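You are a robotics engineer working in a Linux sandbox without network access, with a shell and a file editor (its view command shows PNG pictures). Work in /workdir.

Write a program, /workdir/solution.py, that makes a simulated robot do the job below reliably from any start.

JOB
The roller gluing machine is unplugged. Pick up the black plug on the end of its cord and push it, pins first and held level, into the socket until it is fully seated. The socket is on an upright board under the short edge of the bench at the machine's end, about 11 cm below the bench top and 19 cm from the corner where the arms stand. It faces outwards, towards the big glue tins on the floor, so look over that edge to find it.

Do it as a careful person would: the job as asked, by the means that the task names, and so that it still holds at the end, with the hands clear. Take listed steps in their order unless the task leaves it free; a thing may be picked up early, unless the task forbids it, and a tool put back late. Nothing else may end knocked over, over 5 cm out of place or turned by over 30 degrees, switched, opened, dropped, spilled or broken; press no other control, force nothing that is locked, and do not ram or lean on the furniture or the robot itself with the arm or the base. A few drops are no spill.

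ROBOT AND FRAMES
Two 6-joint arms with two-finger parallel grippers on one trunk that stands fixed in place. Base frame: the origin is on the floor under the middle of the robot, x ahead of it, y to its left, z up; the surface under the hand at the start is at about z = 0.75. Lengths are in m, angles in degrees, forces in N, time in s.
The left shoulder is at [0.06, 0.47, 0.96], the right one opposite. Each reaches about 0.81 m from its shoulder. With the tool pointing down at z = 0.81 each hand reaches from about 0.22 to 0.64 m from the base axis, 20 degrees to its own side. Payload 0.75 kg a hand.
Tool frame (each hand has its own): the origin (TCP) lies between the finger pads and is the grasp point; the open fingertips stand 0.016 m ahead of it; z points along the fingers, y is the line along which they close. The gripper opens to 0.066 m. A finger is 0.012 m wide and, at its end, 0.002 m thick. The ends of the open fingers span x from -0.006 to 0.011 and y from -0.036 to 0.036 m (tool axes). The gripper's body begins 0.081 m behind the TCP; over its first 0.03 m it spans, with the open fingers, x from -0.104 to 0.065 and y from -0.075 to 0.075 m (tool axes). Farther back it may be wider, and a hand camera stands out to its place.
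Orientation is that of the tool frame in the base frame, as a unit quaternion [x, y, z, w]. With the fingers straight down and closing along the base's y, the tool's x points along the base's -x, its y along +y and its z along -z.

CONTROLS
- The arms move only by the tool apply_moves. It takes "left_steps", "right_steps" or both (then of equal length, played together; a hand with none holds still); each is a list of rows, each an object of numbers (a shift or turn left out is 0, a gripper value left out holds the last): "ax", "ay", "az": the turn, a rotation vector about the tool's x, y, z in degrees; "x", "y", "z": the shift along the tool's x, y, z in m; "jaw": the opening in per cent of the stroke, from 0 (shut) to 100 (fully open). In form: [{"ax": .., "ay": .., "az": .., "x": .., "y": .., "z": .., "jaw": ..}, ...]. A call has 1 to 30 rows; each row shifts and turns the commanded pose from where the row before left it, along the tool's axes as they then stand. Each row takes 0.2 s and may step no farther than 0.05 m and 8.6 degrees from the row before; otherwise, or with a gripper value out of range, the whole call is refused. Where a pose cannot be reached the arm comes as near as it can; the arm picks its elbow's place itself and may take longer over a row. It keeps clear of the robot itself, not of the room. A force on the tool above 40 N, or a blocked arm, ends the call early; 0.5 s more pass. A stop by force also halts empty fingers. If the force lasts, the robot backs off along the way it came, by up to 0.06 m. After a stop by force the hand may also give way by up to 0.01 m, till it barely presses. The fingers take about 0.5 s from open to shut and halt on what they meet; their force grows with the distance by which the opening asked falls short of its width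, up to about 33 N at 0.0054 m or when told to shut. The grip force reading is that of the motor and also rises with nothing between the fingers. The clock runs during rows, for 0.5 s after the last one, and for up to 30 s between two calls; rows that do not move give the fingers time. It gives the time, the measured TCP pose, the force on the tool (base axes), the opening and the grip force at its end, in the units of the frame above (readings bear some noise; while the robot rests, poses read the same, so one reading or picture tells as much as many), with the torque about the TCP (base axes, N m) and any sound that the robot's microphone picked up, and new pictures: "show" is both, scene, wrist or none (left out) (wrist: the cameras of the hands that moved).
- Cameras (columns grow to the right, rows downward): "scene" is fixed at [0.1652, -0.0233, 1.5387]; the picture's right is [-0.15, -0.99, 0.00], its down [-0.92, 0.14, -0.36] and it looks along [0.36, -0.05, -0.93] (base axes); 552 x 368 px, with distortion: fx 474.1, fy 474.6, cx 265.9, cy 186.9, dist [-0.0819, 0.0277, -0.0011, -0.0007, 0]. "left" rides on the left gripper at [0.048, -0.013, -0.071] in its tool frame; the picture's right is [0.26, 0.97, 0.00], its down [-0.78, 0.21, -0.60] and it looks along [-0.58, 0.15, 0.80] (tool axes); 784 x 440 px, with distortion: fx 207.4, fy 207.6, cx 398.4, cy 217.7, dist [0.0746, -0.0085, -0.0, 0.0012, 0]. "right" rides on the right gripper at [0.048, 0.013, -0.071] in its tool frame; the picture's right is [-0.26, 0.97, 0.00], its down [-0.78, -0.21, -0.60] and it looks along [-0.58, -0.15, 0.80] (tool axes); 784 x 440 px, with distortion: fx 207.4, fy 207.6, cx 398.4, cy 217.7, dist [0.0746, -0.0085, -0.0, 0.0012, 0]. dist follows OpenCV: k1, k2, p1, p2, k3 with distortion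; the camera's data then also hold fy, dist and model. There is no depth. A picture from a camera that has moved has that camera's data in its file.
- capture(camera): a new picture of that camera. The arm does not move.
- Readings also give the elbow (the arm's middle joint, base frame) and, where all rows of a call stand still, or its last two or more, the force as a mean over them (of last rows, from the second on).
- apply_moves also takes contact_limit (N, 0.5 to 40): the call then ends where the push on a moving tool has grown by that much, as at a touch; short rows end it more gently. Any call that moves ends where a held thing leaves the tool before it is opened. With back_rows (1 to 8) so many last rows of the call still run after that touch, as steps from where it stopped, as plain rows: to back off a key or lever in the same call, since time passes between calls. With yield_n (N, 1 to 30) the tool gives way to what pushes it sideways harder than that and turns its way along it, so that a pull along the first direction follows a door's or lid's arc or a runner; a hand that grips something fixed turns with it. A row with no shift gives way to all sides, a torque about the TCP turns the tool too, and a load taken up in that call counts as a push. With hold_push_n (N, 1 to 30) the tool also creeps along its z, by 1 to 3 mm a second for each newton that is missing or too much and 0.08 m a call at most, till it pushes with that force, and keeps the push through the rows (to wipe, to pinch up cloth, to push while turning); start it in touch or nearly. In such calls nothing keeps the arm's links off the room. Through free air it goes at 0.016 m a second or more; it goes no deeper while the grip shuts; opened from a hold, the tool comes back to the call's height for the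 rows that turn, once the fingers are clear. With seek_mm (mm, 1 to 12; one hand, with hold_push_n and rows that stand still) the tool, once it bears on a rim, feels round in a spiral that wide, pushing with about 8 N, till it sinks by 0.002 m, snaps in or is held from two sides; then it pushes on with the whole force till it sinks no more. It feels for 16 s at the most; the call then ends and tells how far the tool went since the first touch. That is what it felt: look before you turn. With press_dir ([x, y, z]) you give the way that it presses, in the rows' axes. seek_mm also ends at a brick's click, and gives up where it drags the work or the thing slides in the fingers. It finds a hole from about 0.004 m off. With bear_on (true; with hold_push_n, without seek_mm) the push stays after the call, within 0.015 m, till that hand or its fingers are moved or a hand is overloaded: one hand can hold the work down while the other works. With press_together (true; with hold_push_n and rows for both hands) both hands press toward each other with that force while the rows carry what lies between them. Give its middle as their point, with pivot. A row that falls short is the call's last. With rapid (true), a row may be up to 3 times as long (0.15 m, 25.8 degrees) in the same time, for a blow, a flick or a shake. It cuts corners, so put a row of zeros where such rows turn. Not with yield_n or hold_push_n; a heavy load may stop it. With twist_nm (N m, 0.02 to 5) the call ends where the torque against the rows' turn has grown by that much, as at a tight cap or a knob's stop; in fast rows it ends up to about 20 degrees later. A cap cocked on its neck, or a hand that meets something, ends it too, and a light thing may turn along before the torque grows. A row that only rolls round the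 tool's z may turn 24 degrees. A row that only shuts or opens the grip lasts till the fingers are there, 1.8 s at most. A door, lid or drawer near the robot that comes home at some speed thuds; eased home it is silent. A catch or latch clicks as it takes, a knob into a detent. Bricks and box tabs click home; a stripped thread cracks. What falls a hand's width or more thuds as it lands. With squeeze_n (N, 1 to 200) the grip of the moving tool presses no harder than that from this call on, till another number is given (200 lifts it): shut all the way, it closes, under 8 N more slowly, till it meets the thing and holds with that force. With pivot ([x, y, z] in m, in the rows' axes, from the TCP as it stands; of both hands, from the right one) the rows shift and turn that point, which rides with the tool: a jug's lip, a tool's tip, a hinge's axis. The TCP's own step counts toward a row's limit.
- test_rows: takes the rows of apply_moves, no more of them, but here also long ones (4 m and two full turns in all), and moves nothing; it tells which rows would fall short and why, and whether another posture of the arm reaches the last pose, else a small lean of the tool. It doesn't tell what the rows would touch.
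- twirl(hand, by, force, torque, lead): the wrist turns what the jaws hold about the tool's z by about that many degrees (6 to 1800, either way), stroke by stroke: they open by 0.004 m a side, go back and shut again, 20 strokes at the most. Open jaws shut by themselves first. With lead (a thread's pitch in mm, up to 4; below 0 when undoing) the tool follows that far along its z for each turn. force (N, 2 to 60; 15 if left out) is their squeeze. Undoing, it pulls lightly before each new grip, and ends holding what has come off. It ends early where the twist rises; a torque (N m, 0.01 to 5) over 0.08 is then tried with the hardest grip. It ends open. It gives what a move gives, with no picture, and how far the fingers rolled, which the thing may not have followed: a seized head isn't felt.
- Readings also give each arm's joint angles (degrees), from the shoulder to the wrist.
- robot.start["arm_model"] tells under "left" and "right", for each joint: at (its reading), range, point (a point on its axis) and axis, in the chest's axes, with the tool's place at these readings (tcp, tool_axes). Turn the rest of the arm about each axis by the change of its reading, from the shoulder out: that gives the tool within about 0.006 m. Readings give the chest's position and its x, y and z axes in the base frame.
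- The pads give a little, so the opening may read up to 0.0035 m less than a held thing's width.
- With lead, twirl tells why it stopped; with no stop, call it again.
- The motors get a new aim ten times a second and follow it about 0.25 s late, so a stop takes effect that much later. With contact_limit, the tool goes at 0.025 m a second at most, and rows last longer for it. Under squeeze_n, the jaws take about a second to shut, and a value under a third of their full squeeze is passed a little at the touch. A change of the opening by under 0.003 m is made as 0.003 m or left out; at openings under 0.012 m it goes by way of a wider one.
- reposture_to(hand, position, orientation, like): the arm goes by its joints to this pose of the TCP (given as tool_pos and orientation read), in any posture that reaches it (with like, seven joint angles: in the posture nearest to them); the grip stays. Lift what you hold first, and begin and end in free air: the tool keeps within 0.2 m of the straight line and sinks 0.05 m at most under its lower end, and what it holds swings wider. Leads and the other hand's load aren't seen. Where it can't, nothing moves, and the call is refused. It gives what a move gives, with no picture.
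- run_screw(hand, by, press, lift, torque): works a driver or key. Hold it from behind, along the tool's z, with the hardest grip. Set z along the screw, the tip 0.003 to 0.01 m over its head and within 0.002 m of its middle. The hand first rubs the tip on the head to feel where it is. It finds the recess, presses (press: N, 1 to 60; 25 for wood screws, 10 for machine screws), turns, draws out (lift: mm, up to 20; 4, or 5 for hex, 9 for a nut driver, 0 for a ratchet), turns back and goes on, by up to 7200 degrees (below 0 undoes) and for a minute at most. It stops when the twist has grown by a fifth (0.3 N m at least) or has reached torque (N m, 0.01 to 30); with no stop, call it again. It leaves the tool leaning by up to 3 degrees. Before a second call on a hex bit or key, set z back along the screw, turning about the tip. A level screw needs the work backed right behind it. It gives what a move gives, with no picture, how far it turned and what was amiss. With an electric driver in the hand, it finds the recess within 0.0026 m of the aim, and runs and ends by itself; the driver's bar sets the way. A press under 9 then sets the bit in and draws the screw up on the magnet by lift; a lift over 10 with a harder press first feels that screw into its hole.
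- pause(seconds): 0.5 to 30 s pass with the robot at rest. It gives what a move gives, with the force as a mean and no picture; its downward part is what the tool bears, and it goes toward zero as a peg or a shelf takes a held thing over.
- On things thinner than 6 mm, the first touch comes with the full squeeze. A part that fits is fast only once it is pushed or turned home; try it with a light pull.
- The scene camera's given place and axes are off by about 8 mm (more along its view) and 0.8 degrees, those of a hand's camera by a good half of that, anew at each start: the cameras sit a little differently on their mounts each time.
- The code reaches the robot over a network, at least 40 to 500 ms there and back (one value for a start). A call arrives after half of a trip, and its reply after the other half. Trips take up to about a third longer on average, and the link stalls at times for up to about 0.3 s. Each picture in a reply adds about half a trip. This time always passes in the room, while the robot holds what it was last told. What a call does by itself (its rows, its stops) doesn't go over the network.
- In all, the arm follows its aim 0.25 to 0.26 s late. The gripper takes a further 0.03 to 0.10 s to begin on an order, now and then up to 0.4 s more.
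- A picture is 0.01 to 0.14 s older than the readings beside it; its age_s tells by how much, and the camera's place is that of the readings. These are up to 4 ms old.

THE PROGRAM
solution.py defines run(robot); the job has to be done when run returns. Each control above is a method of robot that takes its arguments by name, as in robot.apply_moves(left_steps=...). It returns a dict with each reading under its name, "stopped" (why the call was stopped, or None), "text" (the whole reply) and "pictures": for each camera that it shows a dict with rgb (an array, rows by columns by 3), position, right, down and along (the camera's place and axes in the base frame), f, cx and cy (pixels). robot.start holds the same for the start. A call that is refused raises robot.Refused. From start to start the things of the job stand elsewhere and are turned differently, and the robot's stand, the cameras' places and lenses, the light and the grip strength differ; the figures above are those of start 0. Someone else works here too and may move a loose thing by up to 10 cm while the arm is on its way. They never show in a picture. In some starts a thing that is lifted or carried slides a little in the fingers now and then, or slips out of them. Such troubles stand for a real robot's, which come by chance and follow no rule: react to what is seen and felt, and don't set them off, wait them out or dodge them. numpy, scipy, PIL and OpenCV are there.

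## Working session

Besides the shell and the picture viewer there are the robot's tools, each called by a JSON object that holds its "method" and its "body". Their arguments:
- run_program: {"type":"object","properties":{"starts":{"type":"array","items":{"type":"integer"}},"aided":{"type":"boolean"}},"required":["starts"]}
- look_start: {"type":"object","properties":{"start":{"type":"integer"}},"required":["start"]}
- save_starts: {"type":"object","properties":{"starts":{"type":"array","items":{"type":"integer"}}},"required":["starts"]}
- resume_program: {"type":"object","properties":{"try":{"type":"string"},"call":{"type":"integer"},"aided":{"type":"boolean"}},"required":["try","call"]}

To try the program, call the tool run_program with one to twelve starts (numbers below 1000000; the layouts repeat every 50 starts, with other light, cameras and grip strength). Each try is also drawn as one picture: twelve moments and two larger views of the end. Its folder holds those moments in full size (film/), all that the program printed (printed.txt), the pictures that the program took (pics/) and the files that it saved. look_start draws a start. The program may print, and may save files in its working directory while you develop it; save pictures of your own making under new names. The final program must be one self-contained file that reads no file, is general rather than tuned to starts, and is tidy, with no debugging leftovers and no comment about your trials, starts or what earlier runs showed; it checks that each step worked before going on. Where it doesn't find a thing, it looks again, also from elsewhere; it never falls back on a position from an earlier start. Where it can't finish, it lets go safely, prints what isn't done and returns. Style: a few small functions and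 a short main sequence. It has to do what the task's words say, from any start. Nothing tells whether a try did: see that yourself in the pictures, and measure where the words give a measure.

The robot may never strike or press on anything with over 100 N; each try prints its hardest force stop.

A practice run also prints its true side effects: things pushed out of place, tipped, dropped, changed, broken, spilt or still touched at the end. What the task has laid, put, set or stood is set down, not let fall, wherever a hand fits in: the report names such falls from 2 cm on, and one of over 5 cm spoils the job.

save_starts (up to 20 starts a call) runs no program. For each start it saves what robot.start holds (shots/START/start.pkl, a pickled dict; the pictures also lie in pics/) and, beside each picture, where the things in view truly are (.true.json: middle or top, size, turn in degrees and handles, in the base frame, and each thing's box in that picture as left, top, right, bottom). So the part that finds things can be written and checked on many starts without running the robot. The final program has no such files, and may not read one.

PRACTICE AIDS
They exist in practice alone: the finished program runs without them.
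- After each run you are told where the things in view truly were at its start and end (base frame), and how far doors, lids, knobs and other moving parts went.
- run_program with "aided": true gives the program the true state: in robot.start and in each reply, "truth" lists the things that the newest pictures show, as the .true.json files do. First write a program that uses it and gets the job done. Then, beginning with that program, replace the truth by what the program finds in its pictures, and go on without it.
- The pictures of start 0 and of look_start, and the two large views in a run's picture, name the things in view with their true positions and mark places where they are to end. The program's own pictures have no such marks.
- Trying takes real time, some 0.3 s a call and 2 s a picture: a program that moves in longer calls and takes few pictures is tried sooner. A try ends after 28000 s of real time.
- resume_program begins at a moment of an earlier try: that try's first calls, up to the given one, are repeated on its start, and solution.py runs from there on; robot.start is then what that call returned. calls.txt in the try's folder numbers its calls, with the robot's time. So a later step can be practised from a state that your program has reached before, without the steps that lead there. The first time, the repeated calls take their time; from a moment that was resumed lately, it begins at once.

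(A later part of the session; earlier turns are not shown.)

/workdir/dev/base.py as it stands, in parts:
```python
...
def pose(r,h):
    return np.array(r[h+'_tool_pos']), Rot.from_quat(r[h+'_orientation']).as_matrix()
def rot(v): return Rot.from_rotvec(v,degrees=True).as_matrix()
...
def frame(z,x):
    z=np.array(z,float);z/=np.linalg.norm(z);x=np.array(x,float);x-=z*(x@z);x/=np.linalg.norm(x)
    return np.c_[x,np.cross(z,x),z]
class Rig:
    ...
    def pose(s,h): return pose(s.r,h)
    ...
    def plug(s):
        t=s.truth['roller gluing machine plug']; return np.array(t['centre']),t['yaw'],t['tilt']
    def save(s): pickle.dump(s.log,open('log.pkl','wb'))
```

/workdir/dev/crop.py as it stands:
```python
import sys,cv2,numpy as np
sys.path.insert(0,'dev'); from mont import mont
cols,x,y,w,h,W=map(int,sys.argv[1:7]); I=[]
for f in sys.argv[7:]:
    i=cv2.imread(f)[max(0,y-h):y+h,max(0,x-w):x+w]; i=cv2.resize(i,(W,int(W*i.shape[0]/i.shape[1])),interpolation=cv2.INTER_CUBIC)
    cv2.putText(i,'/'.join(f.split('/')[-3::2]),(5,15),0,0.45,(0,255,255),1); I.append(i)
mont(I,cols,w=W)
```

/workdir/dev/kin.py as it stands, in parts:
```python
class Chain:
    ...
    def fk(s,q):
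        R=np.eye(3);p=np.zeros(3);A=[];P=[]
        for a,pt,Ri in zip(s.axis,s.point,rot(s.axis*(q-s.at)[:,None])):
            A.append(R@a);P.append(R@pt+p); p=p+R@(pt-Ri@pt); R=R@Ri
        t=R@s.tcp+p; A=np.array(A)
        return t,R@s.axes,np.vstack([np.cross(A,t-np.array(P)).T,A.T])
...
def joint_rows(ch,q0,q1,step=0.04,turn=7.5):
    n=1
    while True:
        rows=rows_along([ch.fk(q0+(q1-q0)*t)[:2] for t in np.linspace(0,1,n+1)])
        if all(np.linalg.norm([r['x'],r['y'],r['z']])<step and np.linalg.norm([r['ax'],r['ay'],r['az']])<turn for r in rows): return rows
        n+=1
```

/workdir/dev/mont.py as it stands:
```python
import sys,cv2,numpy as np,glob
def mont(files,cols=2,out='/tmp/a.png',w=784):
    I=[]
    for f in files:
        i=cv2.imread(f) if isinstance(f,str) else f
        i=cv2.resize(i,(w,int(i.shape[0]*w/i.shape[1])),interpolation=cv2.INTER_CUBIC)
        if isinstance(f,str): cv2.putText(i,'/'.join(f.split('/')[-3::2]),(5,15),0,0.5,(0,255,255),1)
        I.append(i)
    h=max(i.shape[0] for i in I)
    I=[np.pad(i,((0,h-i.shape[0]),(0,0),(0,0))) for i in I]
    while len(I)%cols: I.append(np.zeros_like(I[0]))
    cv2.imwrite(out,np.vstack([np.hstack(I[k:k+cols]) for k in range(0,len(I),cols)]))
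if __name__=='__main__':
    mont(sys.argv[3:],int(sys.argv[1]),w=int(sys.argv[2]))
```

```bash
cd /workdir; cat runs/006_start0/printed.txt; cat runs/006_start1/printed.txt | head -40
```

```text
[ 18.5  23.4 104.2  34.3  48.9  11.3] [-0.05  0.32  0.61 -0.63 -0.57  0.5 ] [-0.17 -2.1  -1.84  0.35 -0.07 -0.03] None
[17.1 65.9 73.9 78.5 54.9 48.9] [-0.63  0.63 -0.39 -0.49  0.12  0.18] [ 2.42 -1.26  2.26 -0.81  2.61 -0.08] None
[23.5 75.8 60.5 80.2 51.4 54.1] [ 2.95  5.8  -7.5   0.06 -2.02  3.06] [ 1.41 -1.55  2.37 -0.91  3.06 -0.11] None
[23.9 76.2 60.9 80.6 51.8 54.5] [ 3.04  6.17 -7.18  0.46 -1.58  3.05] [-0.56 -2.82 -1.93  0.6  -0.23 -0.08] None
[24.3 76.6 61.3 81.  52.2 54.9] [ 3.07  6.4  -7.86  0.01 -1.4   3.63] [-0.62 -2.49 -1.74  0.49 -0.45 -0.09] None
[24.7 77.  61.7 81.4 52.6 55.3] [ 3.48  6.79 -7.46  0.41 -1.05  3.94] [-0.78 -2.86 -2.05  0.63 -0.5  -0.08] None
[25.1 77.4 62.1 81.8 53.  55.7] [ 3.37  7.17 -8.41  0.28 -0.62  4.09] [-0.67 -1.76 -0.64  0.19  0.14 -0.03] None
[25.5 77.8 62.5 82.2 53.4 56.1] [ 3.78  7.56 -8.05  0.58 -0.26  4.41] [ 1.13 -1.45  1.28 -0.36  1.58  0.02] None
[25.9 78.2 62.9 82.6 53.8 56.5] [ 3.78  7.87 -8.69  0.47  0.05  4.87] [-0.88 -2.17 -2.23  0.72 -0.53 -0.06] None
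[25.5 77.8 62.5 82.2 53.4 56.1] [ 3.51  7.55 -8.75  0.26 -0.27  4.61] [ 2.47 -0.83  2.45 -0.72  2.51  0.02] None
[25.1 77.4 62.1 81.8 53.  55.7] [ 3.41  7.22 -8.53  0.66 -0.56  4.04] [ 0.39  0.03  0.29 -0.13  0.48  0.  ] None
[24.7 77.  61.7 81.4 52.6 55.3] [ 3.39  6.87 -8.98  0.36 -0.58  4.27] [ 1.86  2.33  2.88 -0.9   1.48  0.03] None
[24.3 76.6 61.3 81.  52.2 54.9] [ 3.5   6.41 -9.    0.06 -0.87  4.73] [ 0.29  2.53  1.71 -0.72  0.24 -0.03] None
[23.9 76.2 60.9 80.6 51.8 54.5] [ 3.48  6.05 -9.01  0.17 -0.66  4.57] [ 0.97  4.56  2.7  -0.89  0.09  0.06] None
[23.5 75.8 60.5 80.2 51.4 54.1] [ 3.43  5.67 -9.13  0.06 -0.72  4.8 ] [ 0.39  4.63  1.76 -0.84 -0.78 -0.09] None
[23.1 75.4 60.1 79.8 51.  53.7] [ 3.27  5.6  -9.03 -0.13 -0.88  4.5 ] [ 0.43  4.96  2.41 -0.76 -0.44  0.11] None
[22.7 75.  59.7 79.4 50.6 53.3] [ 3.36  5.6  -9.16 -0.36 -0.84  4.94] [ 0.06  5.11  2.42 -1.   -0.59 -0.03] None
[22.3 74.6 59.3 79.  50.2 52.9] [ 3.36  5.7  -9.   -0.04 -0.78  4.44] [ 0.06  4.81  2.3  -0.73 -0.46  0.12] None
[21.9 74.2 58.9 78.6 49.8 52.5] [ 3.35  5.64 -8.91 -0.38 -0.77  4.88] [-0.45  4.05  0.69 -0.39 -1.34 -0.05] None
[21.5 73.8 58.5 78.2 49.4 52.1] [ 3.27  5.41 -8.58 -0.42 -1.03  4.39] [ 0.58  4.91  2.51 -0.8  -0.26  0.04] None
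[21.1 73.4 58.1 77.8 49.  51.7] [ 3.22  5.68 -8.77 -0.33 -0.95  4.27] [ 0.72  5.25  2.49 -0.76 -0.38  0.09] None
[21.5 73.8 58.5 78.2 49.4 52.1] [ 3.58  6.1  -8.41  0.02 -0.52  4.69] [-1.    2.37 -0.06 -0.25 -1.68 -0.08] None
[21.9 74.2 58.9 78.6 49.8 52.5] [ 3.61  6.41 -8.37  0.35 -0.23  4.48] [-1.77  2.36 -1.29  0.18 -2.73 -0.06] None
[22.3 74.6 59.3 79.  50.2 52.9] [ 3.77  6.77 -7.93  0.46 -0.86  4.26] [-1.46  0.49 -1.14  0.16 -1.59 -0.07] None
[22.7 75.  59.7 79.4 50.6 53.3] [ 3.77  7.24 -8.27 -0.22 -0.36  4.93] [-1.63 -0.96 -2.14  0.51 -1.55 -0.11] None
[23.1 75.4 60.1 79.8 51.  53.7] [ 3.7   7.57 -7.95  0.33 -0.51  4.65] [-0.9  -1.76 -1.96  0.51 -1.02 -0.08] None
[23.5 75.8 60.5 80.2 51.4 54.1] [ 3.69  7.92 -8.01  0.36 -0.51  4.77] [-0.63 -2.63 -1.62  0.52 -0.08 -0.05] None
[23.5 75.8 60.5 80.2 51.4 54.1] [ 3.6   7.89 -7.91  0.53 -0.57  4.37] [-0.16 -2.28 -1.15  0.51  0.31  0.03] None
[23.5 75.8 60.5 80.2 51.4 54.1] [ 3.6   7.91 -7.95  0.52 -0.57  4.4 ] [-0.35 -2.08 -1.04  0.45  0.29  0.02] None
[ 18.5  23.4 104.3  34.3  48.9  11.3] [-0.23  0.45  0.19 -0.78 -0.28  0.67] [ 0.38 -2.92 -2.96  0.7  -0.32 -0.05] None
[19.  60.4 88.7 86.8 52.6 37.5] [-0.27  0.41 -0.25 -0.76 -0.08  0.35] [ 0.99 -1.58  1.4  -0.63  1.46 -0.07] None
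[25.9 69.5 77.1 90.5 49.  41. ] [-0.4   0.38 -0.1  -0.43 -0.19 -0.  ] [ 0.91 -2.    2.22 -0.92  2.63 -0.1 ] None
[26.3 69.9 77.5 90.9 49.4 41.4] [-0.23  0.24  0.37 -0.21 -0.09 -0.18] [ 0.37 -2.35  0.99 -0.51  1.37 -0.12] None
[26.7 70.3 77.9 91.3 49.8 41.8] [-0.23  0.45  0.74 -0.08  0.25 -0.21] [-0.53 -2.57 -2.23  0.63 -0.49 -0.1 ] None
[27.1 70.7 78.3 91.7 50.2 42.2] [-0.3   0.6   0.28 -0.53 -0.02  0.22] [-1.32 -2.57 -2.42  0.8  -0.56 -0.03] None
[27.5 71.1 78.7 92.1 50.6 42.6] [-0.    0.96  0.52 -0.4   0.44  0.53] [-1.66 -2.68 -2.39  0.78 -0.4  -0.04] None
[27.9 71.5 79.1 92.5 51.  43. ] [-0.02  1.37  0.22 -0.02  0.73  0.38] [-1.46 -2.41 -2.31  0.73 -0.75 -0.08] None
[28.3 71.9 79.5 92.9 51.4 43.4] [0.38 1.76 0.61 0.29 1.02 0.74] [-1.06 -2.24 -2.11  0.69 -0.66 -0.04] None
[27.9 71.5 79.1 92.5 51.  43. ] [0.05 1.41 0.13 0.01 0.74 0.73] [ 0.74 -0.99 -0.23  0.23  0.84  0.13] None
[27.5 71.1 78.7 92.1 50.6 42.6] [ 0.14  0.97 -0.06  0.25  0.3   0.55] [ 2.01  1.33  3.26 -1.09  1.9   0.07] None
[27.1 70.7 78.3 91.7 50.2 42.2] [ 0.03  0.51 -0.11  0.09  0.56  0.2 ] [ 1.75  2.24  3.05 -0.96  1.28  0.1 ] None
[26.7 70.3 77.9 91.3 49.8 41.8] [ 0.    0.18 -0.11  0.44  0.83  0.37] [ 0.92  2.72  1.52 -0.61  0.01 -0.04] None
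[26.3 69.9 77.5 90.9 49.4 41.4] [ 0.02 -0.32 -0.1   0.26  0.44  0.49] [ 1.47  4.28  3.18 -0.99  0.35  0.11] None
[25.9 69.5 77.1 90.5 49.  41. ] [-0.1  -0.32 -0.4   0.19  0.79  0.43] [ 1.31  4.82  3.24 -1.01  0.12  0.09] None
[25.5 69.1 76.7 90.1 48.6 40.6] [-0.09 -0.27 -0.56 -0.19  0.86  0.81] [ 0.4   4.1   1.95 -0.73 -0.49 -0.02] None
[25.1 68.7 76.3 89.7 48.2 40.2] [ 0.09 -0.58 -0.04  0.1   0.48  0.59] [-0.72  4.46  1.08 -0.46 -1.4  -0.05] None
[24.7 68.3 75.9 89.3 47.8 39.8] [-0.06 -0.55 -0.48 -0.42  0.54  0.73] [ 0.97  4.54  2.94 -0.83 -0.15  0.13] None
[24.3 67.9 75.5 88.9 47.4 39.4] [-0.   -0.58 -0.2  -0.1   0.41  0.42] [ 0.3   4.73  2.26 -0.75 -0.57  0.01] None
[23.9 67.5 75.1 88.5 47.  39. ] [-0.03 -0.4  -0.53 -0.22  0.36  0.97] [ 0.3   4.82  2.15 -0.75 -0.69 -0.01] None
[23.5 67.1 74.7 88.1 46.6 38.6] [-0.15 -0.22 -0.52  0.13  0.84  0.56] [ 1.05  5.59  3.92 -1.23 -0.06  0.02] None
[23.9 67.5 75.1 88.5 47.  39. ] [ 0.28  0.17 -0.   -0.11  0.98  1.17] [-0.77  2.15  0.01 -0.13 -1.48 -0.08] None
[24.3 67.9 75.5 88.9 47.4 39.4] [ 0.22  0.56  0.12 -0.12  0.98  1.32] [-1.29  1.16 -1.34  0.47 -1.86 -0.  ] None
[24.7 68.3 75.9 89.3 47.8 39.8] [0.26 1.   0.33 0.34 1.13 0.9 ] [-2.03 -0.03 -2.29  0.61 -2.02 -0.11] None
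[25.1 68.7 76.3 89.7 48.2 40.2] [0.41 1.37 0.56 0.43 0.7  0.76] [-1.38 -1.78 -1.94  0.56 -0.92 -0.08] None
[25.5 69.1 76.7 90.1 48.6 40.6] [ 0.43  1.78  0.24 -0.17  0.9   1.26] [-0.98 -2.5  -2.45  0.75 -0.75 -0.04] None
[25.9 69.5 77.1 90.5 49.  41. ] [0.32 1.85 0.49 0.26 1.01 0.78] [-0.17 -2.1  -0.84  0.34  0.16  0.04] None
[25.9 69.5 77.1 90.5 49.  41. ] [0.3  1.82 0.52 0.4  0.93 0.61] [ 0.42 -1.39 -0.01  0.1   0.41  0.04] None
[25.9 69.5 77.1 90.5 49.  41. ] [0.3  1.82 0.52 0.4  0.93 0.61] [-0.26 -2.83 -1.01  0.45  0.39  0.07] None
```

```bash
cd /workdir; cat > dev/arm.py <<'EOF'
class Arm:
    def __init__(s,g,h):
        s.g=g; s.h=h; s.ch=Chain(g.robot.start,h); s.cmd=s.q.copy()
        s.hi=np.array([0.25,0.4,0.3,0.2,0.2,0.2]); s.lo=np.array([-0.25,-1.9,-0.6,-0.5,-0.3,-0.2])
    @property
    def q(s): return s.ch.ik(*s.g.pose(s.h),np.array(s.g.r[s.h+'_joint angles'])[s.ch.keep])
    def ik(s,p,R,seed=None): return s.ch.ik(np.array(p,float),R,s.cmd if seed is None else seed)
    def jgo(s,q,still=0,jaw=None,tag='',step=0.04,**k):
        q=np.clip(q,s.ch.range[:,0]+0.05,s.ch.range[:,1]-0.05)
        rows=joint_rows(s.ch,s.cmd,q,step=step)+[{} for i in range(still)]
        if jaw is not None: rows[0]['jaw']=jaw
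        while len(rows)>30: s.g.rows(s.h,rows[:25]); rows=rows[25:]
        r=s.g.rows(s.h,rows,tag,**k); s.cmd=q.copy()
        if r['stopped'] or 'out of reach' in r['text']:
            print('!!',r['stopped'],[l for l in r['text'].split('\n') if 'reach' in l]); s.cmd=s.q
        return r
    def settle(s,p,R,n=6,tol=0.001,tag='',verbose=True):
        goal=s.ik(p,R)
        for i in range(n):
            q=s.q; e=goal-q
            pm,Rm=s.g.pose(s.h)
            if np.linalg.norm(pm-p)<tol and np.abs(e).max()<0.7: break
            c=np.where(np.abs(e)<0.08,s.cmd,goal+np.where(e>0,s.hi,s.lo))
            s.jgo(c,tag=tag)
            q2=s.q; d=q2-q; off=s.cmd-q2
            s.hi=np.where(d>0.1,0.5*(s.hi+off),np.where(e>0.08,np.maximum(s.hi,off),s.hi))
            s.lo=np.where(d<-0.1,0.5*(s.lo+off),np.where(e<-0.08,np.minimum(s.lo,off),s.lo))
            if verbose: print(tag,i,'e',np.round(e,2),'moved',np.round(d,2),'off',np.round(off,2),'mm',np.round((s.g.pose(s.h)[0]-p)*1000,1))
def plugR(yaw,tilt): return rot([0,0,yaw])@rot([tilt,0,0])
EOF
cat > dev/e6.py <<'EOF'
def run(robot):
    g=Rig(robot); L=Arm(g,'left'); Rr=Arm(g,'right')
    Rr.jgo(Rr.ik([0.33,-0.45,1.0],g.pose('right')[1]))
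    c,yaw,tilt=g.plug(); P=plugR(yaw,tilt); sock=np.array(g.truth['socket']['centre'])
    b=np.radians(45); G=frame([0,-np.sin(b),-np.cos(b)],[0,np.cos(b),-np.sin(b)])
    R=P@G; at=c+P@[0,0.004,0.0095+0.003]
    q=L.ik(at-0.06*R[:,2],R,[50,30,80,0,20,0]); print(q); L.jgo(q,show='wrist')
    L.settle(at-0.06*R[:,2],R,n=2,tag='pre')
    L.jgo(L.ik(at,R),step=0.015); L.settle(at,R,tag='at',n=4)
    L.jgo(L.cmd,jaw=0,still=3,show='wrist'); print('shut',g.plug(),g.r['left_width'])
    L.jgo(L.ik(at+[0,0,0.05],R),show='wrist'); print('lift',g.plug(),g.r['left_width'])
    c,yaw,tilt=g.plug(); p,M=g.pose('left'); off=M.T@(c-p); print('off',off)
    S=plugR(180,90); R=S@G
    goal=lambda gap: sock+[0,0.011+0.0215+gap,0]
    qs=L.ik(goal(0.10)+[0,0,0.10]-R@off,R,[26,60,80,90,49,41]); print(qs)
    L.jgo(L.ik(at+[-0.03,0.1,0.07],P@G)); L.jgo(qs,show='wrist'); print(g.plug())
    L.jgo(L.ik(goal(0.04)-R@off,R),show='wrist'); print(g.plug())
    p=goal(0.012)-R@off
    for i in range(3):
        L.settle(p,R,tag='al'); L.jgo(L.cmd,show='wrist'); c,yaw,tilt=g.plug()
        print('plug',c-goal(0),yaw,tilt,g.truth['roller gluing machine plug'])
        p=g.pose('left')[0]+goal(0.006)-c
        R=S@plugR(yaw,tilt).T@g.pose('left')[1]
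    print('cmd',list(L.cmd),list(L.hi),list(L.lo))
    g.save()
EOF
cat dev/base.py dev/kin.py dev/arm.py dev/e6.py > solution.py
```

```text
(no output)
```

{"method": "run_program", "body": {"starts": [18], "aided": true}}

```text
start 18: the program ran to its end; ended at 35 s after 30 calls; force stops 0; side effects: gluer plug is still touched; picture: runs/008_start18/film.png
truly, at the start (base frame, m): roller gluing machine plug middle [0.445, 0.02, 0.771], turned 49.0 degrees; socket middle [0.48, 0.048, 0.64], turned -180.0 degrees; tangle of rubber bands middle [0.665, -0.07, 0.769], turned 105.0 degrees
truly, at the end (base frame, m): roller gluing machine plug middle [0.478, 0.084, 0.641], turned -179.0 degrees; socket middle [0.48, 0.048, 0.64], turned -180.0 degrees; roller gluing machine cord middle [0.66, 0.036, 0.503]; tangle of rubber bands middle [0.687, -0.154, 0.769], turned 105.0 degrees; rubber band tin middle [0.716, -0.145, 0.769], turned 105.0 degrees; batch card middle [0.602, -0.52, 0.759], turned 99.0 degrees; glued block of batch cards middle [0.598, -0.525, 0.755], turned 92.0 degrees; wooden mallet middle [0.744, -0.266, 0.804], turned 151.0 degrees; white work tray middle [0.615, -0.335, 0.765], turned 90.0 degrees; rubber stamp middle [0.595, -0.65, 0.79], turned 90.0 degrees; tangle of rubber bands middle [0.709, -0.235, 0.769], turned 105.0 degrees
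ed [ 0.03  0.03 -0.21 -1.7  -0.06  0.8 ] off [ 0.22 -0.5   0.11  0.29 -0.33 -0.64] mm [ 0.7 -0.3  1.6]
plug [-0.025   0.0075 -0.009 ] 175.0 91 {'name': 'roller gluing machine plug', 'centre': [0.455, 0.088, 0.631], 'size': [0.036, 0.04, 0.043], 'yaw': 175.0, 'tilt': 91, 'foot_top_z': [0.61, 0.652]}
al 0 e [-0.26 -0.27 -2.96 -2.28 -2.67  7.05] moved [-0.46 -0.24 -2.55 -1.96 -2.52  6.48] off [-0.07 -2.22 -0.4  -0.25 -0.47  0.24] mm [-1.3  2.3 -1.6]
al 1 e [ 0.2  -0.03 -0.41 -0.31 -0.14  0.57] moved [ 0.28 -0.06 -0.41 -0.58 -0.25  0.8 ] off [ 0.14 -2.16 -0.19  0.18 -0.29 -0.28] mm [-0.4 -0.2 -0.2]
plug [ 0.001   0.0045 -0.002 ] -180.0 87 {'name': 'roller gluing machine plug', 'centre': [0.481, 0.085, 0.638], 'size': [0.036, 0.04, 0.043], 'yaw': -180.0, 'tilt': 87, 'foot_top_z': [0.616, 0.659]}
al 0 e [-0.87  0.25  1.05  5.05  2.05 -5.22] moved [-0.78  0.09  0.98  5.54  2.15 -5.51] off [-0.26 -0.34  0.69  0.19  0.38 -0.23] mm [ 0.9 -2.   2.6]
al 1 e [-0.09  0.16  0.07 -0.49 -0.1   0.29] moved [-0.06  0.    0.13 -0.23 -0.47  0.02] off [-0.25 -0.19  0.56 -0.21  0.02  0.11] mm [ 1.5 -0.1  1. ]
al 2 e [-0.03  0.15 -0.06 -0.26  0.36  0.27] moved [-0.05  0.03  0.07  0.    0.54  0.28] off [-0.2  -0.07  0.49 -0.34  0.25  0.1 ] mm [-0.2 -0.3  1.2]
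al 3 e [ 0.02  0.13 -0.14 -0.26 -0.18 -0.01] moved [-0.07 -0.01 -0.01 -0.4   0.02  0.04] off [-0.12  0.07 -0.32 -0.21 -0.36  0.06] mm [-0.2  0.6  0.9]
al 4 e [ 0.1   0.14 -0.13  0.14 -0.2  -0.06] moved [ 0.3   0.04 -0.28 -0.08 -0.4   0.5 ] off [-0.02  0.18 -0.17  0.65 -0.16 -0.44] mm [ 0.3 -1.7  1.1]
al 5 e [-0.2   0.1   0.15  0.22  0.2  -0.56] moved [-0.02  0.04  0.42  1.06  0.07 -0.9 ] off [-0.43  0.24  0.34 -0.19  0.48 -0.03] mm [-0.9 -1.4  0.3]
plug [-0.002   0.0035  0.001 ] -179.0 90 {'name': 'roller gluing machine plug', 'centre': [0.478, 0.084, 0.641], 'size': [0.036, 0.04, 0.043], 'yaw': -179.0, 'tilt': 90, 'foot_top_z': [0.621, 0.661]}
cmd [np.float64(27.638548804562028), np.float64(64.89947375415636), np.float64(79.09454479807702), np.float64(81.90886486176905), np.float64(38.91565325361724), np.float64(54.10878598435507)] [np.float64(0.07757945658878374), np.float64(0.24261888238305573), np.float64(0.47414287975840014), np.float64(0.22959260852638153), np.float64(0.4760808550170026), np.float64(-0.16892325654711726)] [np.float64(-0.4292044128815782), np.float64(-2.207322193731841), np.float64(-0.24465557537367744), np.float64(-0.27639782735050744), np.float64(-0.2584002219043562), np.float64(-0.19981430698934277)]
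```

```bash
cd /workdir; cut -c1-220 runs/008_start18/printed.txt | head -30; cat runs/008_start18/calls.txt | cut -c1-150| tail -5; python3 dev/mont.py 2 784 $(ls runs/008_start18/pics/0*_left.png | tail -8)
```

```text
[ 53.2712  30.6377 105.7906 -88.1613   8.4851  96.9936]
pre 0 e [ 0.26  0.46  0.38  0.68 -0.63 -0.69] moved [ 0.32  0.53  0.19  0.1  -0.44 -0.07] off [ 0.19  0.33  0.49  0.78 -0.49 -0.82] mm [ 0.8 -0.9  0.8]
pre 1 e [-0.06 -0.07  0.19  0.58 -0.19 -0.62] moved [ 0.04 -0.01  0.25 -1.69 -0.07  1.5 ] off [ 0.15  0.34  0.34  3.06 -0.52 -2.93] mm [-0.2 -0.6 -0. ]
at 0 e [-0.24  0.69 -0.86  1.07 -0.32 -0.91] moved [-0.32  0.5  -0.86  3.53 -0.39 -3.71] off [-0.17  0.56 -0.6   0.6  -0.46 -0.14] mm [0.3 0.5 1.1]
at 1 e [ 0.08  0.19 -0.   -2.46  0.07  2.8 ] moved [ 0.31  0.14 -0.17 -0.31  0.02  0.61] off [-0.01  0.51 -0.43 -0.87 -0.48  0.82] mm [-1.6 -2.1  0.8]
at 2 e [-0.23  0.05  0.17 -2.15  0.05  2.19] moved [-0.22  0.01  0.2  -2.75 -0.13  2.55] off [-0.22  0.5   0.34  0.82 -0.35 -0.63] mm [-0.4 -0.6  0.3]
shut (array([0.438, 0.013, 0.771]), 51.0, 3) 0.0364
lift (array([0.436, 0.016, 0.803]), 52.0, 5) 0.0364
off [ 0.0041 -0.0105  0.0117]
[18.5293 45.2287 98.7181 70.7703 45.2841 51.7017]
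(array([0.453, 0.176, 0.733]), 175.0, 91)
(array([0.455, 0.116, 0.634]), 175.0, 92)
al 0 e [ 3.13  1.97 -4.09 -0.44 -1.41  3.71] moved [ 3.16  2.18 -4.99 -0.66 -1.35  4.13] off [ 0.08  0.27  0.39  0.73 -0.48 -0.87] mm [ 3.6 -2.4  1.6]
al 1 e [-0.03 -0.21  0.9   0.22 -0.06 -0.42] moved [ 0.1   0.15  0.19  1.27 -0.33 -1.06] off [-0.02 -2.27  1.06  0.79 -0.15 -0.89] mm [ 3.7 -3.1  0.4]
al 2 e [-0.13 -0.37  0.71 -1.04  0.27  0.64] moved [ 0.   -0.52  0.63 -0.05 -0.11 -0.03] off [-0.35 -2.11  0.78 -0.37  0.58  0.01] mm [ 2.7 -2.2  2.4]
al 3 e [-0.13  0.15  0.08 -0.99  0.38  0.67] moved [-0.28 -0.03  0.28 -1.43  0.59  0.72] off [-0.2  -0.77  0.5   0.06  0.38 -0.04] mm [-0.6  1.5  0.6]
al 4 e [ 0.15  0.18 -0.21  0.44 -0.21 -0.05] moved [ 0.07  0.03 -0.17  1.7   0.05 -0.23] off [ 0.17 -0.62 -0.1   0.04 -0.12  0.19] mm [ 2.  -1.6  3.2]
al 5 e [ 0.08  0.15 -0.04 -1.26 -0.26  0.18] moved [ 0.03  0.03 -0.21 -1.7  -0.06  0.8 ] off [ 0.22 -0.5   0.11  0.29 -0.33 -0.64] mm [ 0.7 -0.3  1.6]
plug [-0.025   0.0075 -0.009 ] 175.0 91 {'name': 'roller gluing machine plug', 'centre': [0.455, 0.088, 0.631], 'size': [0.036, 0.04, 0.043], 'yaw': 175.0, 'tilt': 91, 'foot_top_z': [0.61, 0.652]}
al 0 e [-0.26 -0.27 -2.96 -2.28 -2.67  7.05] moved [-0.46 -0.24 -2.55 -1.96 -2.52  6.48] off [-0.07 -2.22 -0.4  -0.25 -0.47  0.24] mm [-1.3  2.3 -1.6]
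al 1 e [ 0.2  -0.03 -0.41 -0.31 -0.14  0.57] moved [ 0.28 -0.06 -0.41 -0.58 -0.25  0.8 ] off [ 0.14 -2.16 -0.19  0.18 -0.29 -0.28] mm [-0.4 -0.2 -0.2]
plug [ 0.001   0.0045 -0.002 ] -180.0 87 {'name': 'roller gluing machine plug', 'centre': [0.481, 0.085, 0.638], 'size': [0.036, 0.04, 0.043], 'yaw': -180.0, 'tilt': 87, 'foot_top_z': [0.616, 0.659]}
al 0 e [-0.87  0.25  1.05  5.05  2.05 -5.22] moved [-0.78  0.09  0.98  5.54  2.15 -5.51] off [-0.26 -0.34  0.69  0.19  0.38 -0.23] mm [ 0.9 -2.   2.6]
al 1 e [-0.09  0.16  0.07 -0.49 -0.1   0.29] moved [-0.06  0.    0.13 -0.23 -0.47  0.02] off [-0.25 -0.19  0.56 -0.21  0.02  0.11] mm [ 1.5 -0.1  1. ]
al 2 e [-0.03  0.15 -0.06 -0.26  0.36  0.27] moved [-0.05  0.03  0.07  0.    0.54  0.28] off [-0.2  -0.07  0.49 -0.34  0.25  0.1 ] mm [-0.2 -0.3  1.2]
al 3 e [ 0.02  0.13 -0.14 -0.26 -0.18 -0.01] moved [-0.07 -0.01 -0.01 -0.4   0.02  0.04] off [-0.12  0.07 -0.32 -0.21 -0.36  0.06] mm [-0.2  0.6  0.9]
al 4 e [ 0.1   0.14 -0.13  0.14 -0.2  -0.06] moved [ 0.3   0.04 -0.28 -0.08 -0.4   0.5 ] off [-0.02  0.18 -0.17  0.65 -0.16 -0.44] mm [ 0.3 -1.7  1.1]
al 5 e [-0.2   0.1   0.15  0.22  0.2  -0.56] moved [-0.02  0.04  0.42  1.06  0.07 -0.9 ] off [-0.43  0.24  0.34 -0.19  0.48 -0.03] mm [-0.9 -1.4  0.3]
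plug [-0.002   0.0035  0.001 ] -179.0 90 {'name': 'roller gluing machine plug', 'centre': [0.478, 0.084, 0.641], 'size': [0.036, 0.04, 0.043], 'yaw': -179.0, 'tilt': 90, 'foot_top_z': [0.621, 0.661]}
cmd [np.float64(27.638548804562028), np.float64(64.89947375415636), np.float64(79.09454479807702), np.float64(81.90886486176905), np.float64(38.91565325361724), np.float64(54.10878598435507)] [np.float64(0.07757945658878
26 32.0 s apply_moves
27 33.0 s apply_moves
28 33.7 s apply_moves
29 34.5 s apply_moves
30 35.2 s apply_moves
```

View /tmp/a.png

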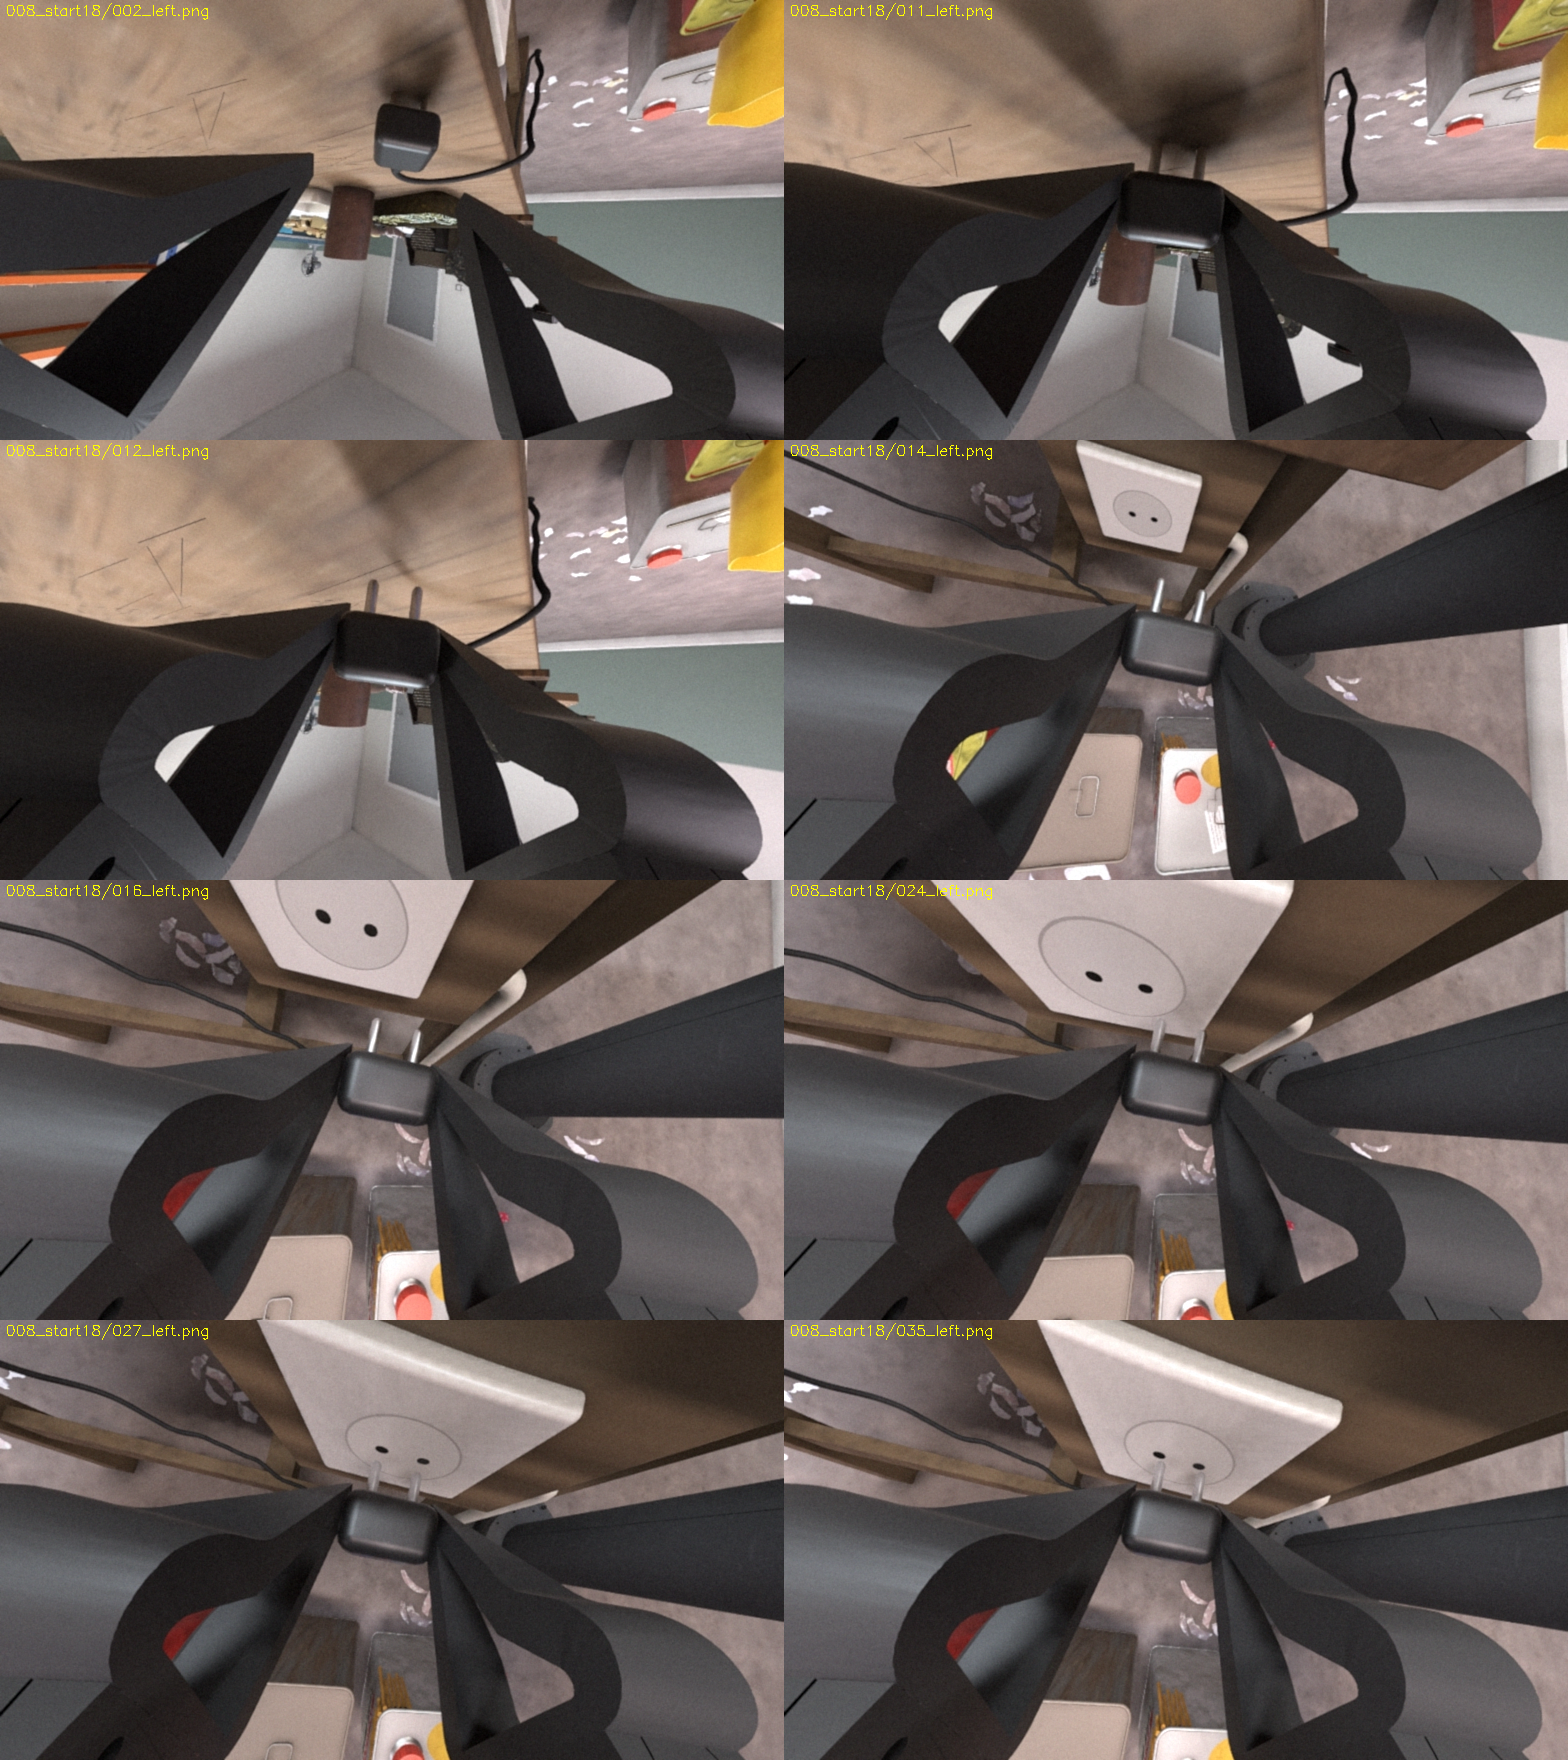

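```bash
cd /workdir; cat > dev/e7.py <<'EOF'
def run(robot):
    g=Rig(robot); L=Arm(g,'left')
    L.cmd=np.array([27.638548804562028,64.89947375415636,79.09454479807702,81.90886486176905,38.91565325361724,54.10878598435507])
    p0,R0=g.pose('left'); pc,Rc,_=L.ch.fk(L.cmd); q0=L.q
    print(g.r['text'])
    pc=pc+[0.002,0,-0.001]
    for i in range(16):
        pc=pc+[0,-0.003,0]
        r=L.jgo(L.ik(pc,Rc),still=2,show='wrist'); p,R=g.pose('left'); c,yaw,tilt=g.plug()
        print(i,'tool',np.round((p-p0)*1000,1),'plug',np.round((c-[0.48,0.0805,0.64])*1000,1),yaw,tilt,'off',np.round(L.cmd-L.q,2),'F',r.get('left_mean force'),r['left_wrist_torque'],[l for l in r['text'].split('\n') if 'sound' in l or 'click' in l])
    g.save()
EOF
cat dev/base.py dev/kin.py dev/arm.py dev/e7.py > solution.py
```

```text
(no output)
```

{"method": "resume_program", "body": {"try": "008_start18", "call": 30, "aided": true}}

```text
start 18: the program ran to its end; ended at 53 s after 16 calls; force stops 7, the hardest at 59 N; side effects: gluer plug is still touched; picture: runs/009_start18/film.png
truly, at the start (base frame, m): roller gluing machine plug middle [0.445, 0.02, 0.771], turned 49.0 degrees; socket middle [0.48, 0.048, 0.64], turned -180.0 degrees; tangle of rubber bands middle [0.665, -0.07, 0.769], turned 105.0 degrees
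truly, at the end (base frame, m): roller gluing machine plug middle [0.48, 0.067, 0.64], turned 179.0 degrees; socket middle [0.48, 0.048, 0.64], turned -180.0 degrees; roller gluing machine cord middle [0.661, 0.029, 0.502]; tangle of rubber bands middle [0.687, -0.154, 0.769], turned 105.0 degrees; rubber band tin middle [0.716, -0.145, 0.769], turned 105.0 degrees; wooden mallet middle [0.744, -0.266, 0.804], turned 151.0 degrees; batch card middle [0.602, -0.52, 0.759], turned 99.0 degrees; glued block of batch cards middle [0.598, -0.525, 0.755], turned 92.0 degrees; white work tray middle [0.615, -0.335, 0.765], turned 90.0 degrees; rubber stamp middle [0.595, -0.65, 0.79], turned 90.0 degrees; tangle of rubber bands middle [0.709, -0.235, 0.769], turned 105.0 degrees
0.6] plug [ 0.  -8.5  0. ] -179.0 90 off [ 0.6   0.65 -0.62  0.35 -0.48  0.18] F [-18.1, 16.37, 15.54] [-0.17, 0.13, -0.3] []
7 tool [  2.  -16.2  -0.6] plug [  0.  -12.5   0. ] -179.0 90 off [ 0.55  0.57 -0.49  0.17 -0.48  0.36] F [-19.08, 16.84, 16.77] [-0.23, 0.18, -0.2] []
8 tool [  1.9 -17.   -0.4] plug [  0.  -12.5   0. ] -179.0 90 off [ 0.78  0.73 -0.81  0.27 -0.67  0.4 ] F [-21.48, 20.26, 18.92] [-0.2, 0.18, -0.24] []
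!! stopped in row 2 (left hand): the force on the tool passed its limit at 40 N (the readings are from after the stop); the commanded pose is now the measured one []
9 tool [  2.  -17.6  -0.4] plug [  0.  -13.5   0. ] -180.0 90 off [0. 0. 0. 0. 0. 0.] F None [0.16, -0.18, -0.01] []
!! stopped in row 3 (left hand): the force on the tool passed its limit at 40 N (the readings are from after the stop); the commanded pose is now the measured one []
10 tool [  2.1 -18.1  -0.2] plug [  0.  -13.5   0. ] -180.0 90 off [0. 0. 0. 0. 0. 0.] F [-21.19, 23.26, 18.6] [0.02, -0.27, 0.18] []
!! stopped in row 3 (left hand): the force on the tool passed its limit at 42 N (the readings are from after the stop); the commanded pose is now the measured one []
11 tool [  2.1 -18.1  -0.2] plug [  0.  -13.5   0. ] -180.0 90 off [0. 0. 0. 0. 0. 0.] F [-21.07, 26.78, 19.42] [-0.04, -0.34, 0.26] []
!! stopped in row 3 (left hand): the force on the tool passed its limit at 59 N (the readings are from after the stop); the commanded pose is now the measured one []
12 tool [  2.3 -18.    0. ] plug [  0.  -13.5   0. ] 180.0 90 off [0. 0. 0. 0. 0. 0.] F [-29.38, 31.34, 24.11] [-0.06, -0.31, 0.23] []
!! stopped in row 3 (left hand): the force on the tool passed its limit at 52 N (the readings are from after the stop); the commanded pose is now the measured one []
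13 tool [  2.2 -18.    0.1] plug [  0.  -13.5   0. ] 179.0 90 off [0. 0. 0. 0. 0. 0.] F [-25.15, 31.13, 23.05] [-0.05, 0.01, -0.13] []
!! stopped in row 3 (left hand): the force on the tool passed its limit at 51 N (the readings are from after the stop); the commanded pose is now the measured one []
14 tool [  2.2 -17.9   0.1] plug [  0.  -13.5   0. ] 179.0 90 off [0. 0. 0. 0. 0. 0.] F [-27.74, 34.75, 25.94] [-0.1, 0.16, -0.23] []
!! stopped in row 2 (left hand): the force on the tool passed its limit at 52 N (the readings are from after the stop); the commanded pose is now the measured one []
15 tool [  2.2 -17.9   0.2] plug [  0.  -13.5   0. ] 179.0 90 off [0. 0. 0. 0. 0. 0.] F None [-0.07, 0.18, -0.37] []
```

```bash
cd /workdir; cut -c1-220 runs/009_start18/printed.txt | head -32; python3 dev/crop.py 4 390 160 110 80 390 $(ls runs/009_start18/pics/0*_left.png | head -12)
```

```text
time_s: 35.2
left_tool_pos: [0.4923, 0.1007, 0.658]
left_orientation: [0.679, -0.616, 0.293, 0.271]
left_force: [6.8, -4.4, -0.8]
left_mean force: [6.51, -4.28, -0.62]
left_wrist_torque: [0.22, -0.19, 0.1]
left_width: 0.0351
left_grip_force: 26.7
left_joint angles: [28.0, 64.6, 0.0, 78.8, 82.1, 38.4, 54.2]
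left_elbow: [0.3221, 0.3311, 1.0348]
right_tool_pos: [0.3306, -0.4488, 0.9973]
right_orientation: [-0.001, 1.0, 0.004, -0.012]
right_force: [11.1, 0.4, 1.0]
right_mean force: [10.19, 0.33, 1.15]
right_wrist_torque: [0.09, 0.12, -0.01]
right_width: 0.066
right_grip_force: 0.2
right_joint angles: [4.1, -14.2, 0.0, 117.4, 0.5, 78.2, 3.9]
right_elbow: [0.0441, -0.4709, 1.2649]
left joints allow a turn about the tool's z of: [230.0, -120.0]
chest position: [0.0003, 0.0001, 0.9601]
chest axes: [[1.0, 0.0, 0.0], [0.0, 1.0, 0.0], [0.0, 0.0, 1.0]]
0 tool [-0.1  0.4 -1.4] plug [-2.   3.5 -1. ] -179.0 90 off [-0.19  0.62 -0.62 -0.34  0.49  0.21] F [-13.61, 7.2, 9.68] [0.09, -0.12, 0.18] []
1 tool [-0.5 -1.8 -1.6] plug [-2.   1.5 -1. ] -179.0 90 off [-0.1   0.64 -0.84 -0.72  0.38  0.71] F [-13.6, 8.4, 9.28] [-0.07, -0.01, 0.04] []
2 tool [ 0.6 -4.8 -1. ] plug [-1.  -1.5  0. ] -179.0 90 off [ 0.    0.58 -0.57 -0.49  0.2   0.35] F [-13.12, 8.6, 10.03] [-0.23, 0.14, -0.18] []
3 tool [ 1.2 -6.4 -0.9] plug [-1.  -2.5  0. ] -179.0 90 off [ 0.15  0.66 -0.72 -0.51  0.22  0.29] F [-13.5, 10.01, 10.3] [-0.23, 0.13, -0.15] []
4 tool [ 1.6 -9.4 -0.5] plug [ 0.  -5.5  0. ] -179.0 90 off [ 0.2   0.62 -0.42  0.21  0.01 -0.05] F [-16.49, 11.69, 12.79] [0.12, -0.13, 0.21] []
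5 tool [  1.7 -10.   -0.5] plug [ 0.  -6.5  0. ] -179.0 90 off [ 0.47  0.73 -0.68  0.35 -0.19  0.15] F [-19.48, 15.42, 15.52] [0.01, -0.01, 0.08] []
6 tool [  1.8 -12.4  -0.6] plug [ 0.  -8.5  0. ] -179.0 90 off [ 0.6   0.65 -0.62  0.35 -0.48  0.18] F [-18.1, 16.37, 15.54] [-0.17, 0.13, -0.3] []
7 tool [  2.  -16.2  -0.6] plug [  0.  -12.5   0. ] -179.0 90 off [ 0.55  0.57 -0.49  0.17 -0.48  0.36] F [-19.08, 16.84, 16.77] [-0.23, 0.18, -0.2] []
8 tool [  1.9 -17.   -0.4] plug [  0.  -12.5   0. ] -179.0 90 off [ 0.78  0.73 -0.81  0.27 -0.67  0.4 ] F [-21.48, 20.26, 18.92] [-0.2, 0.18, -0.24] []
!! stopped in row 2 (left hand): the force on the tool passed its limit at 40 N (the readings are from after the stop); the commanded pose is now the measured one []
```

View /tmp/a.png

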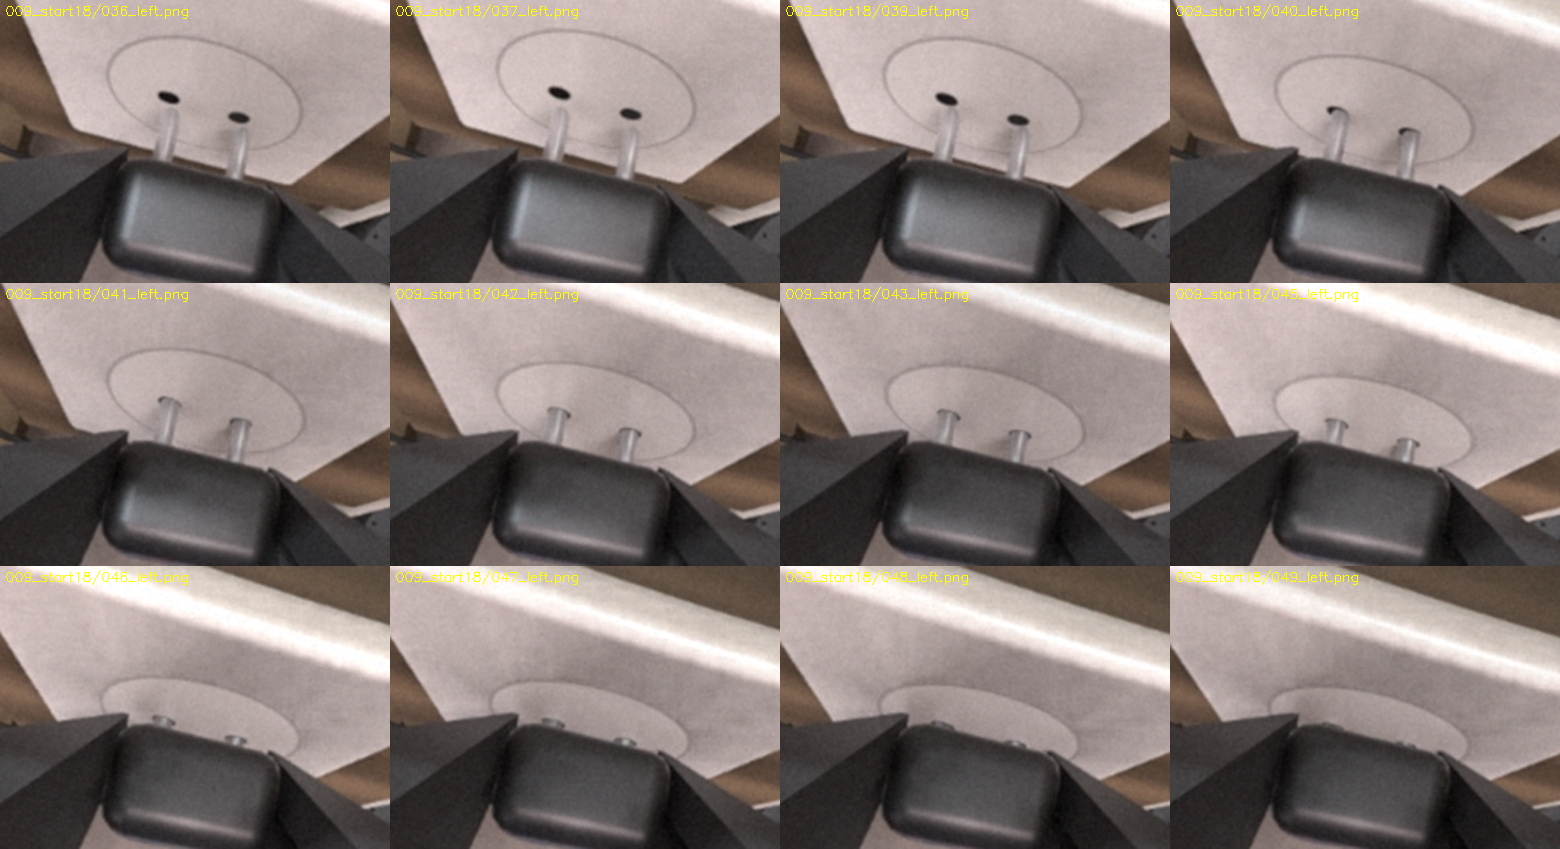

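```bash
cd /workdir; cat > dev/e8.py <<'EOF'
def run(robot):
    g=Rig(robot); L=Arm(g,'left')
    L.cmd=np.array([27.638548804562028,64.89947375415636,79.09454479807702,81.90886486176905,38.91565325361724,54.10878598435507])
    p0,R0=g.pose('left'); pc,Rc,_=L.ch.fk(L.cmd); q0=L.q
    def rep(i):
        r=g.r;p,R=g.pose('left'); c,yaw,tilt=g.plug()
        print(i,'tool',np.round((p-p0)*1000,1),'plug',np.round((c-[0.48,0.0805,0.64])*1000,1),yaw,tilt,'off',np.round(L.cmd-L.q,2),'F',r.get('left_mean force'),[l for l in r['text'].split('\n') if 'sound' in l or 'click' in l or 'hear' in l])
    pc=pc+[0.002,0,-0.001]
    for i in range(5):
        pc=pc+[0,-0.003,0]
        r=L.jgo(L.ik(pc,Rc),still=2,show='wrist' if i>2 else 'none'); rep(i)
    L.jgo(L.cmd,jaw=100,still=4,show='wrist'); rep('open')
    pc=pc+[0,0.035,0]
    L.jgo(L.ik(pc,Rc),still=10,show='wrist',step=0.01); rep('back')
    L.jgo(L.cmd,jaw=15,still=10,show='wrist'); rep('shut')
    for i in range(14):
        pc=pc+[0,-0.003,0]
        r=L.jgo(L.ik(pc,Rc),still=2,show='wrist'); rep(i)
        if r['stopped']: break
    pc=pc+[0,0.04,0]
    L.jgo(L.ik(pc,Rc),still=10,show='wrist',step=0.01); rep('back')
    g.save()
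EOF
cat dev/base.py dev/kin.py dev/arm.py dev/e8.py > solution.py
```

```text
(no output)
```

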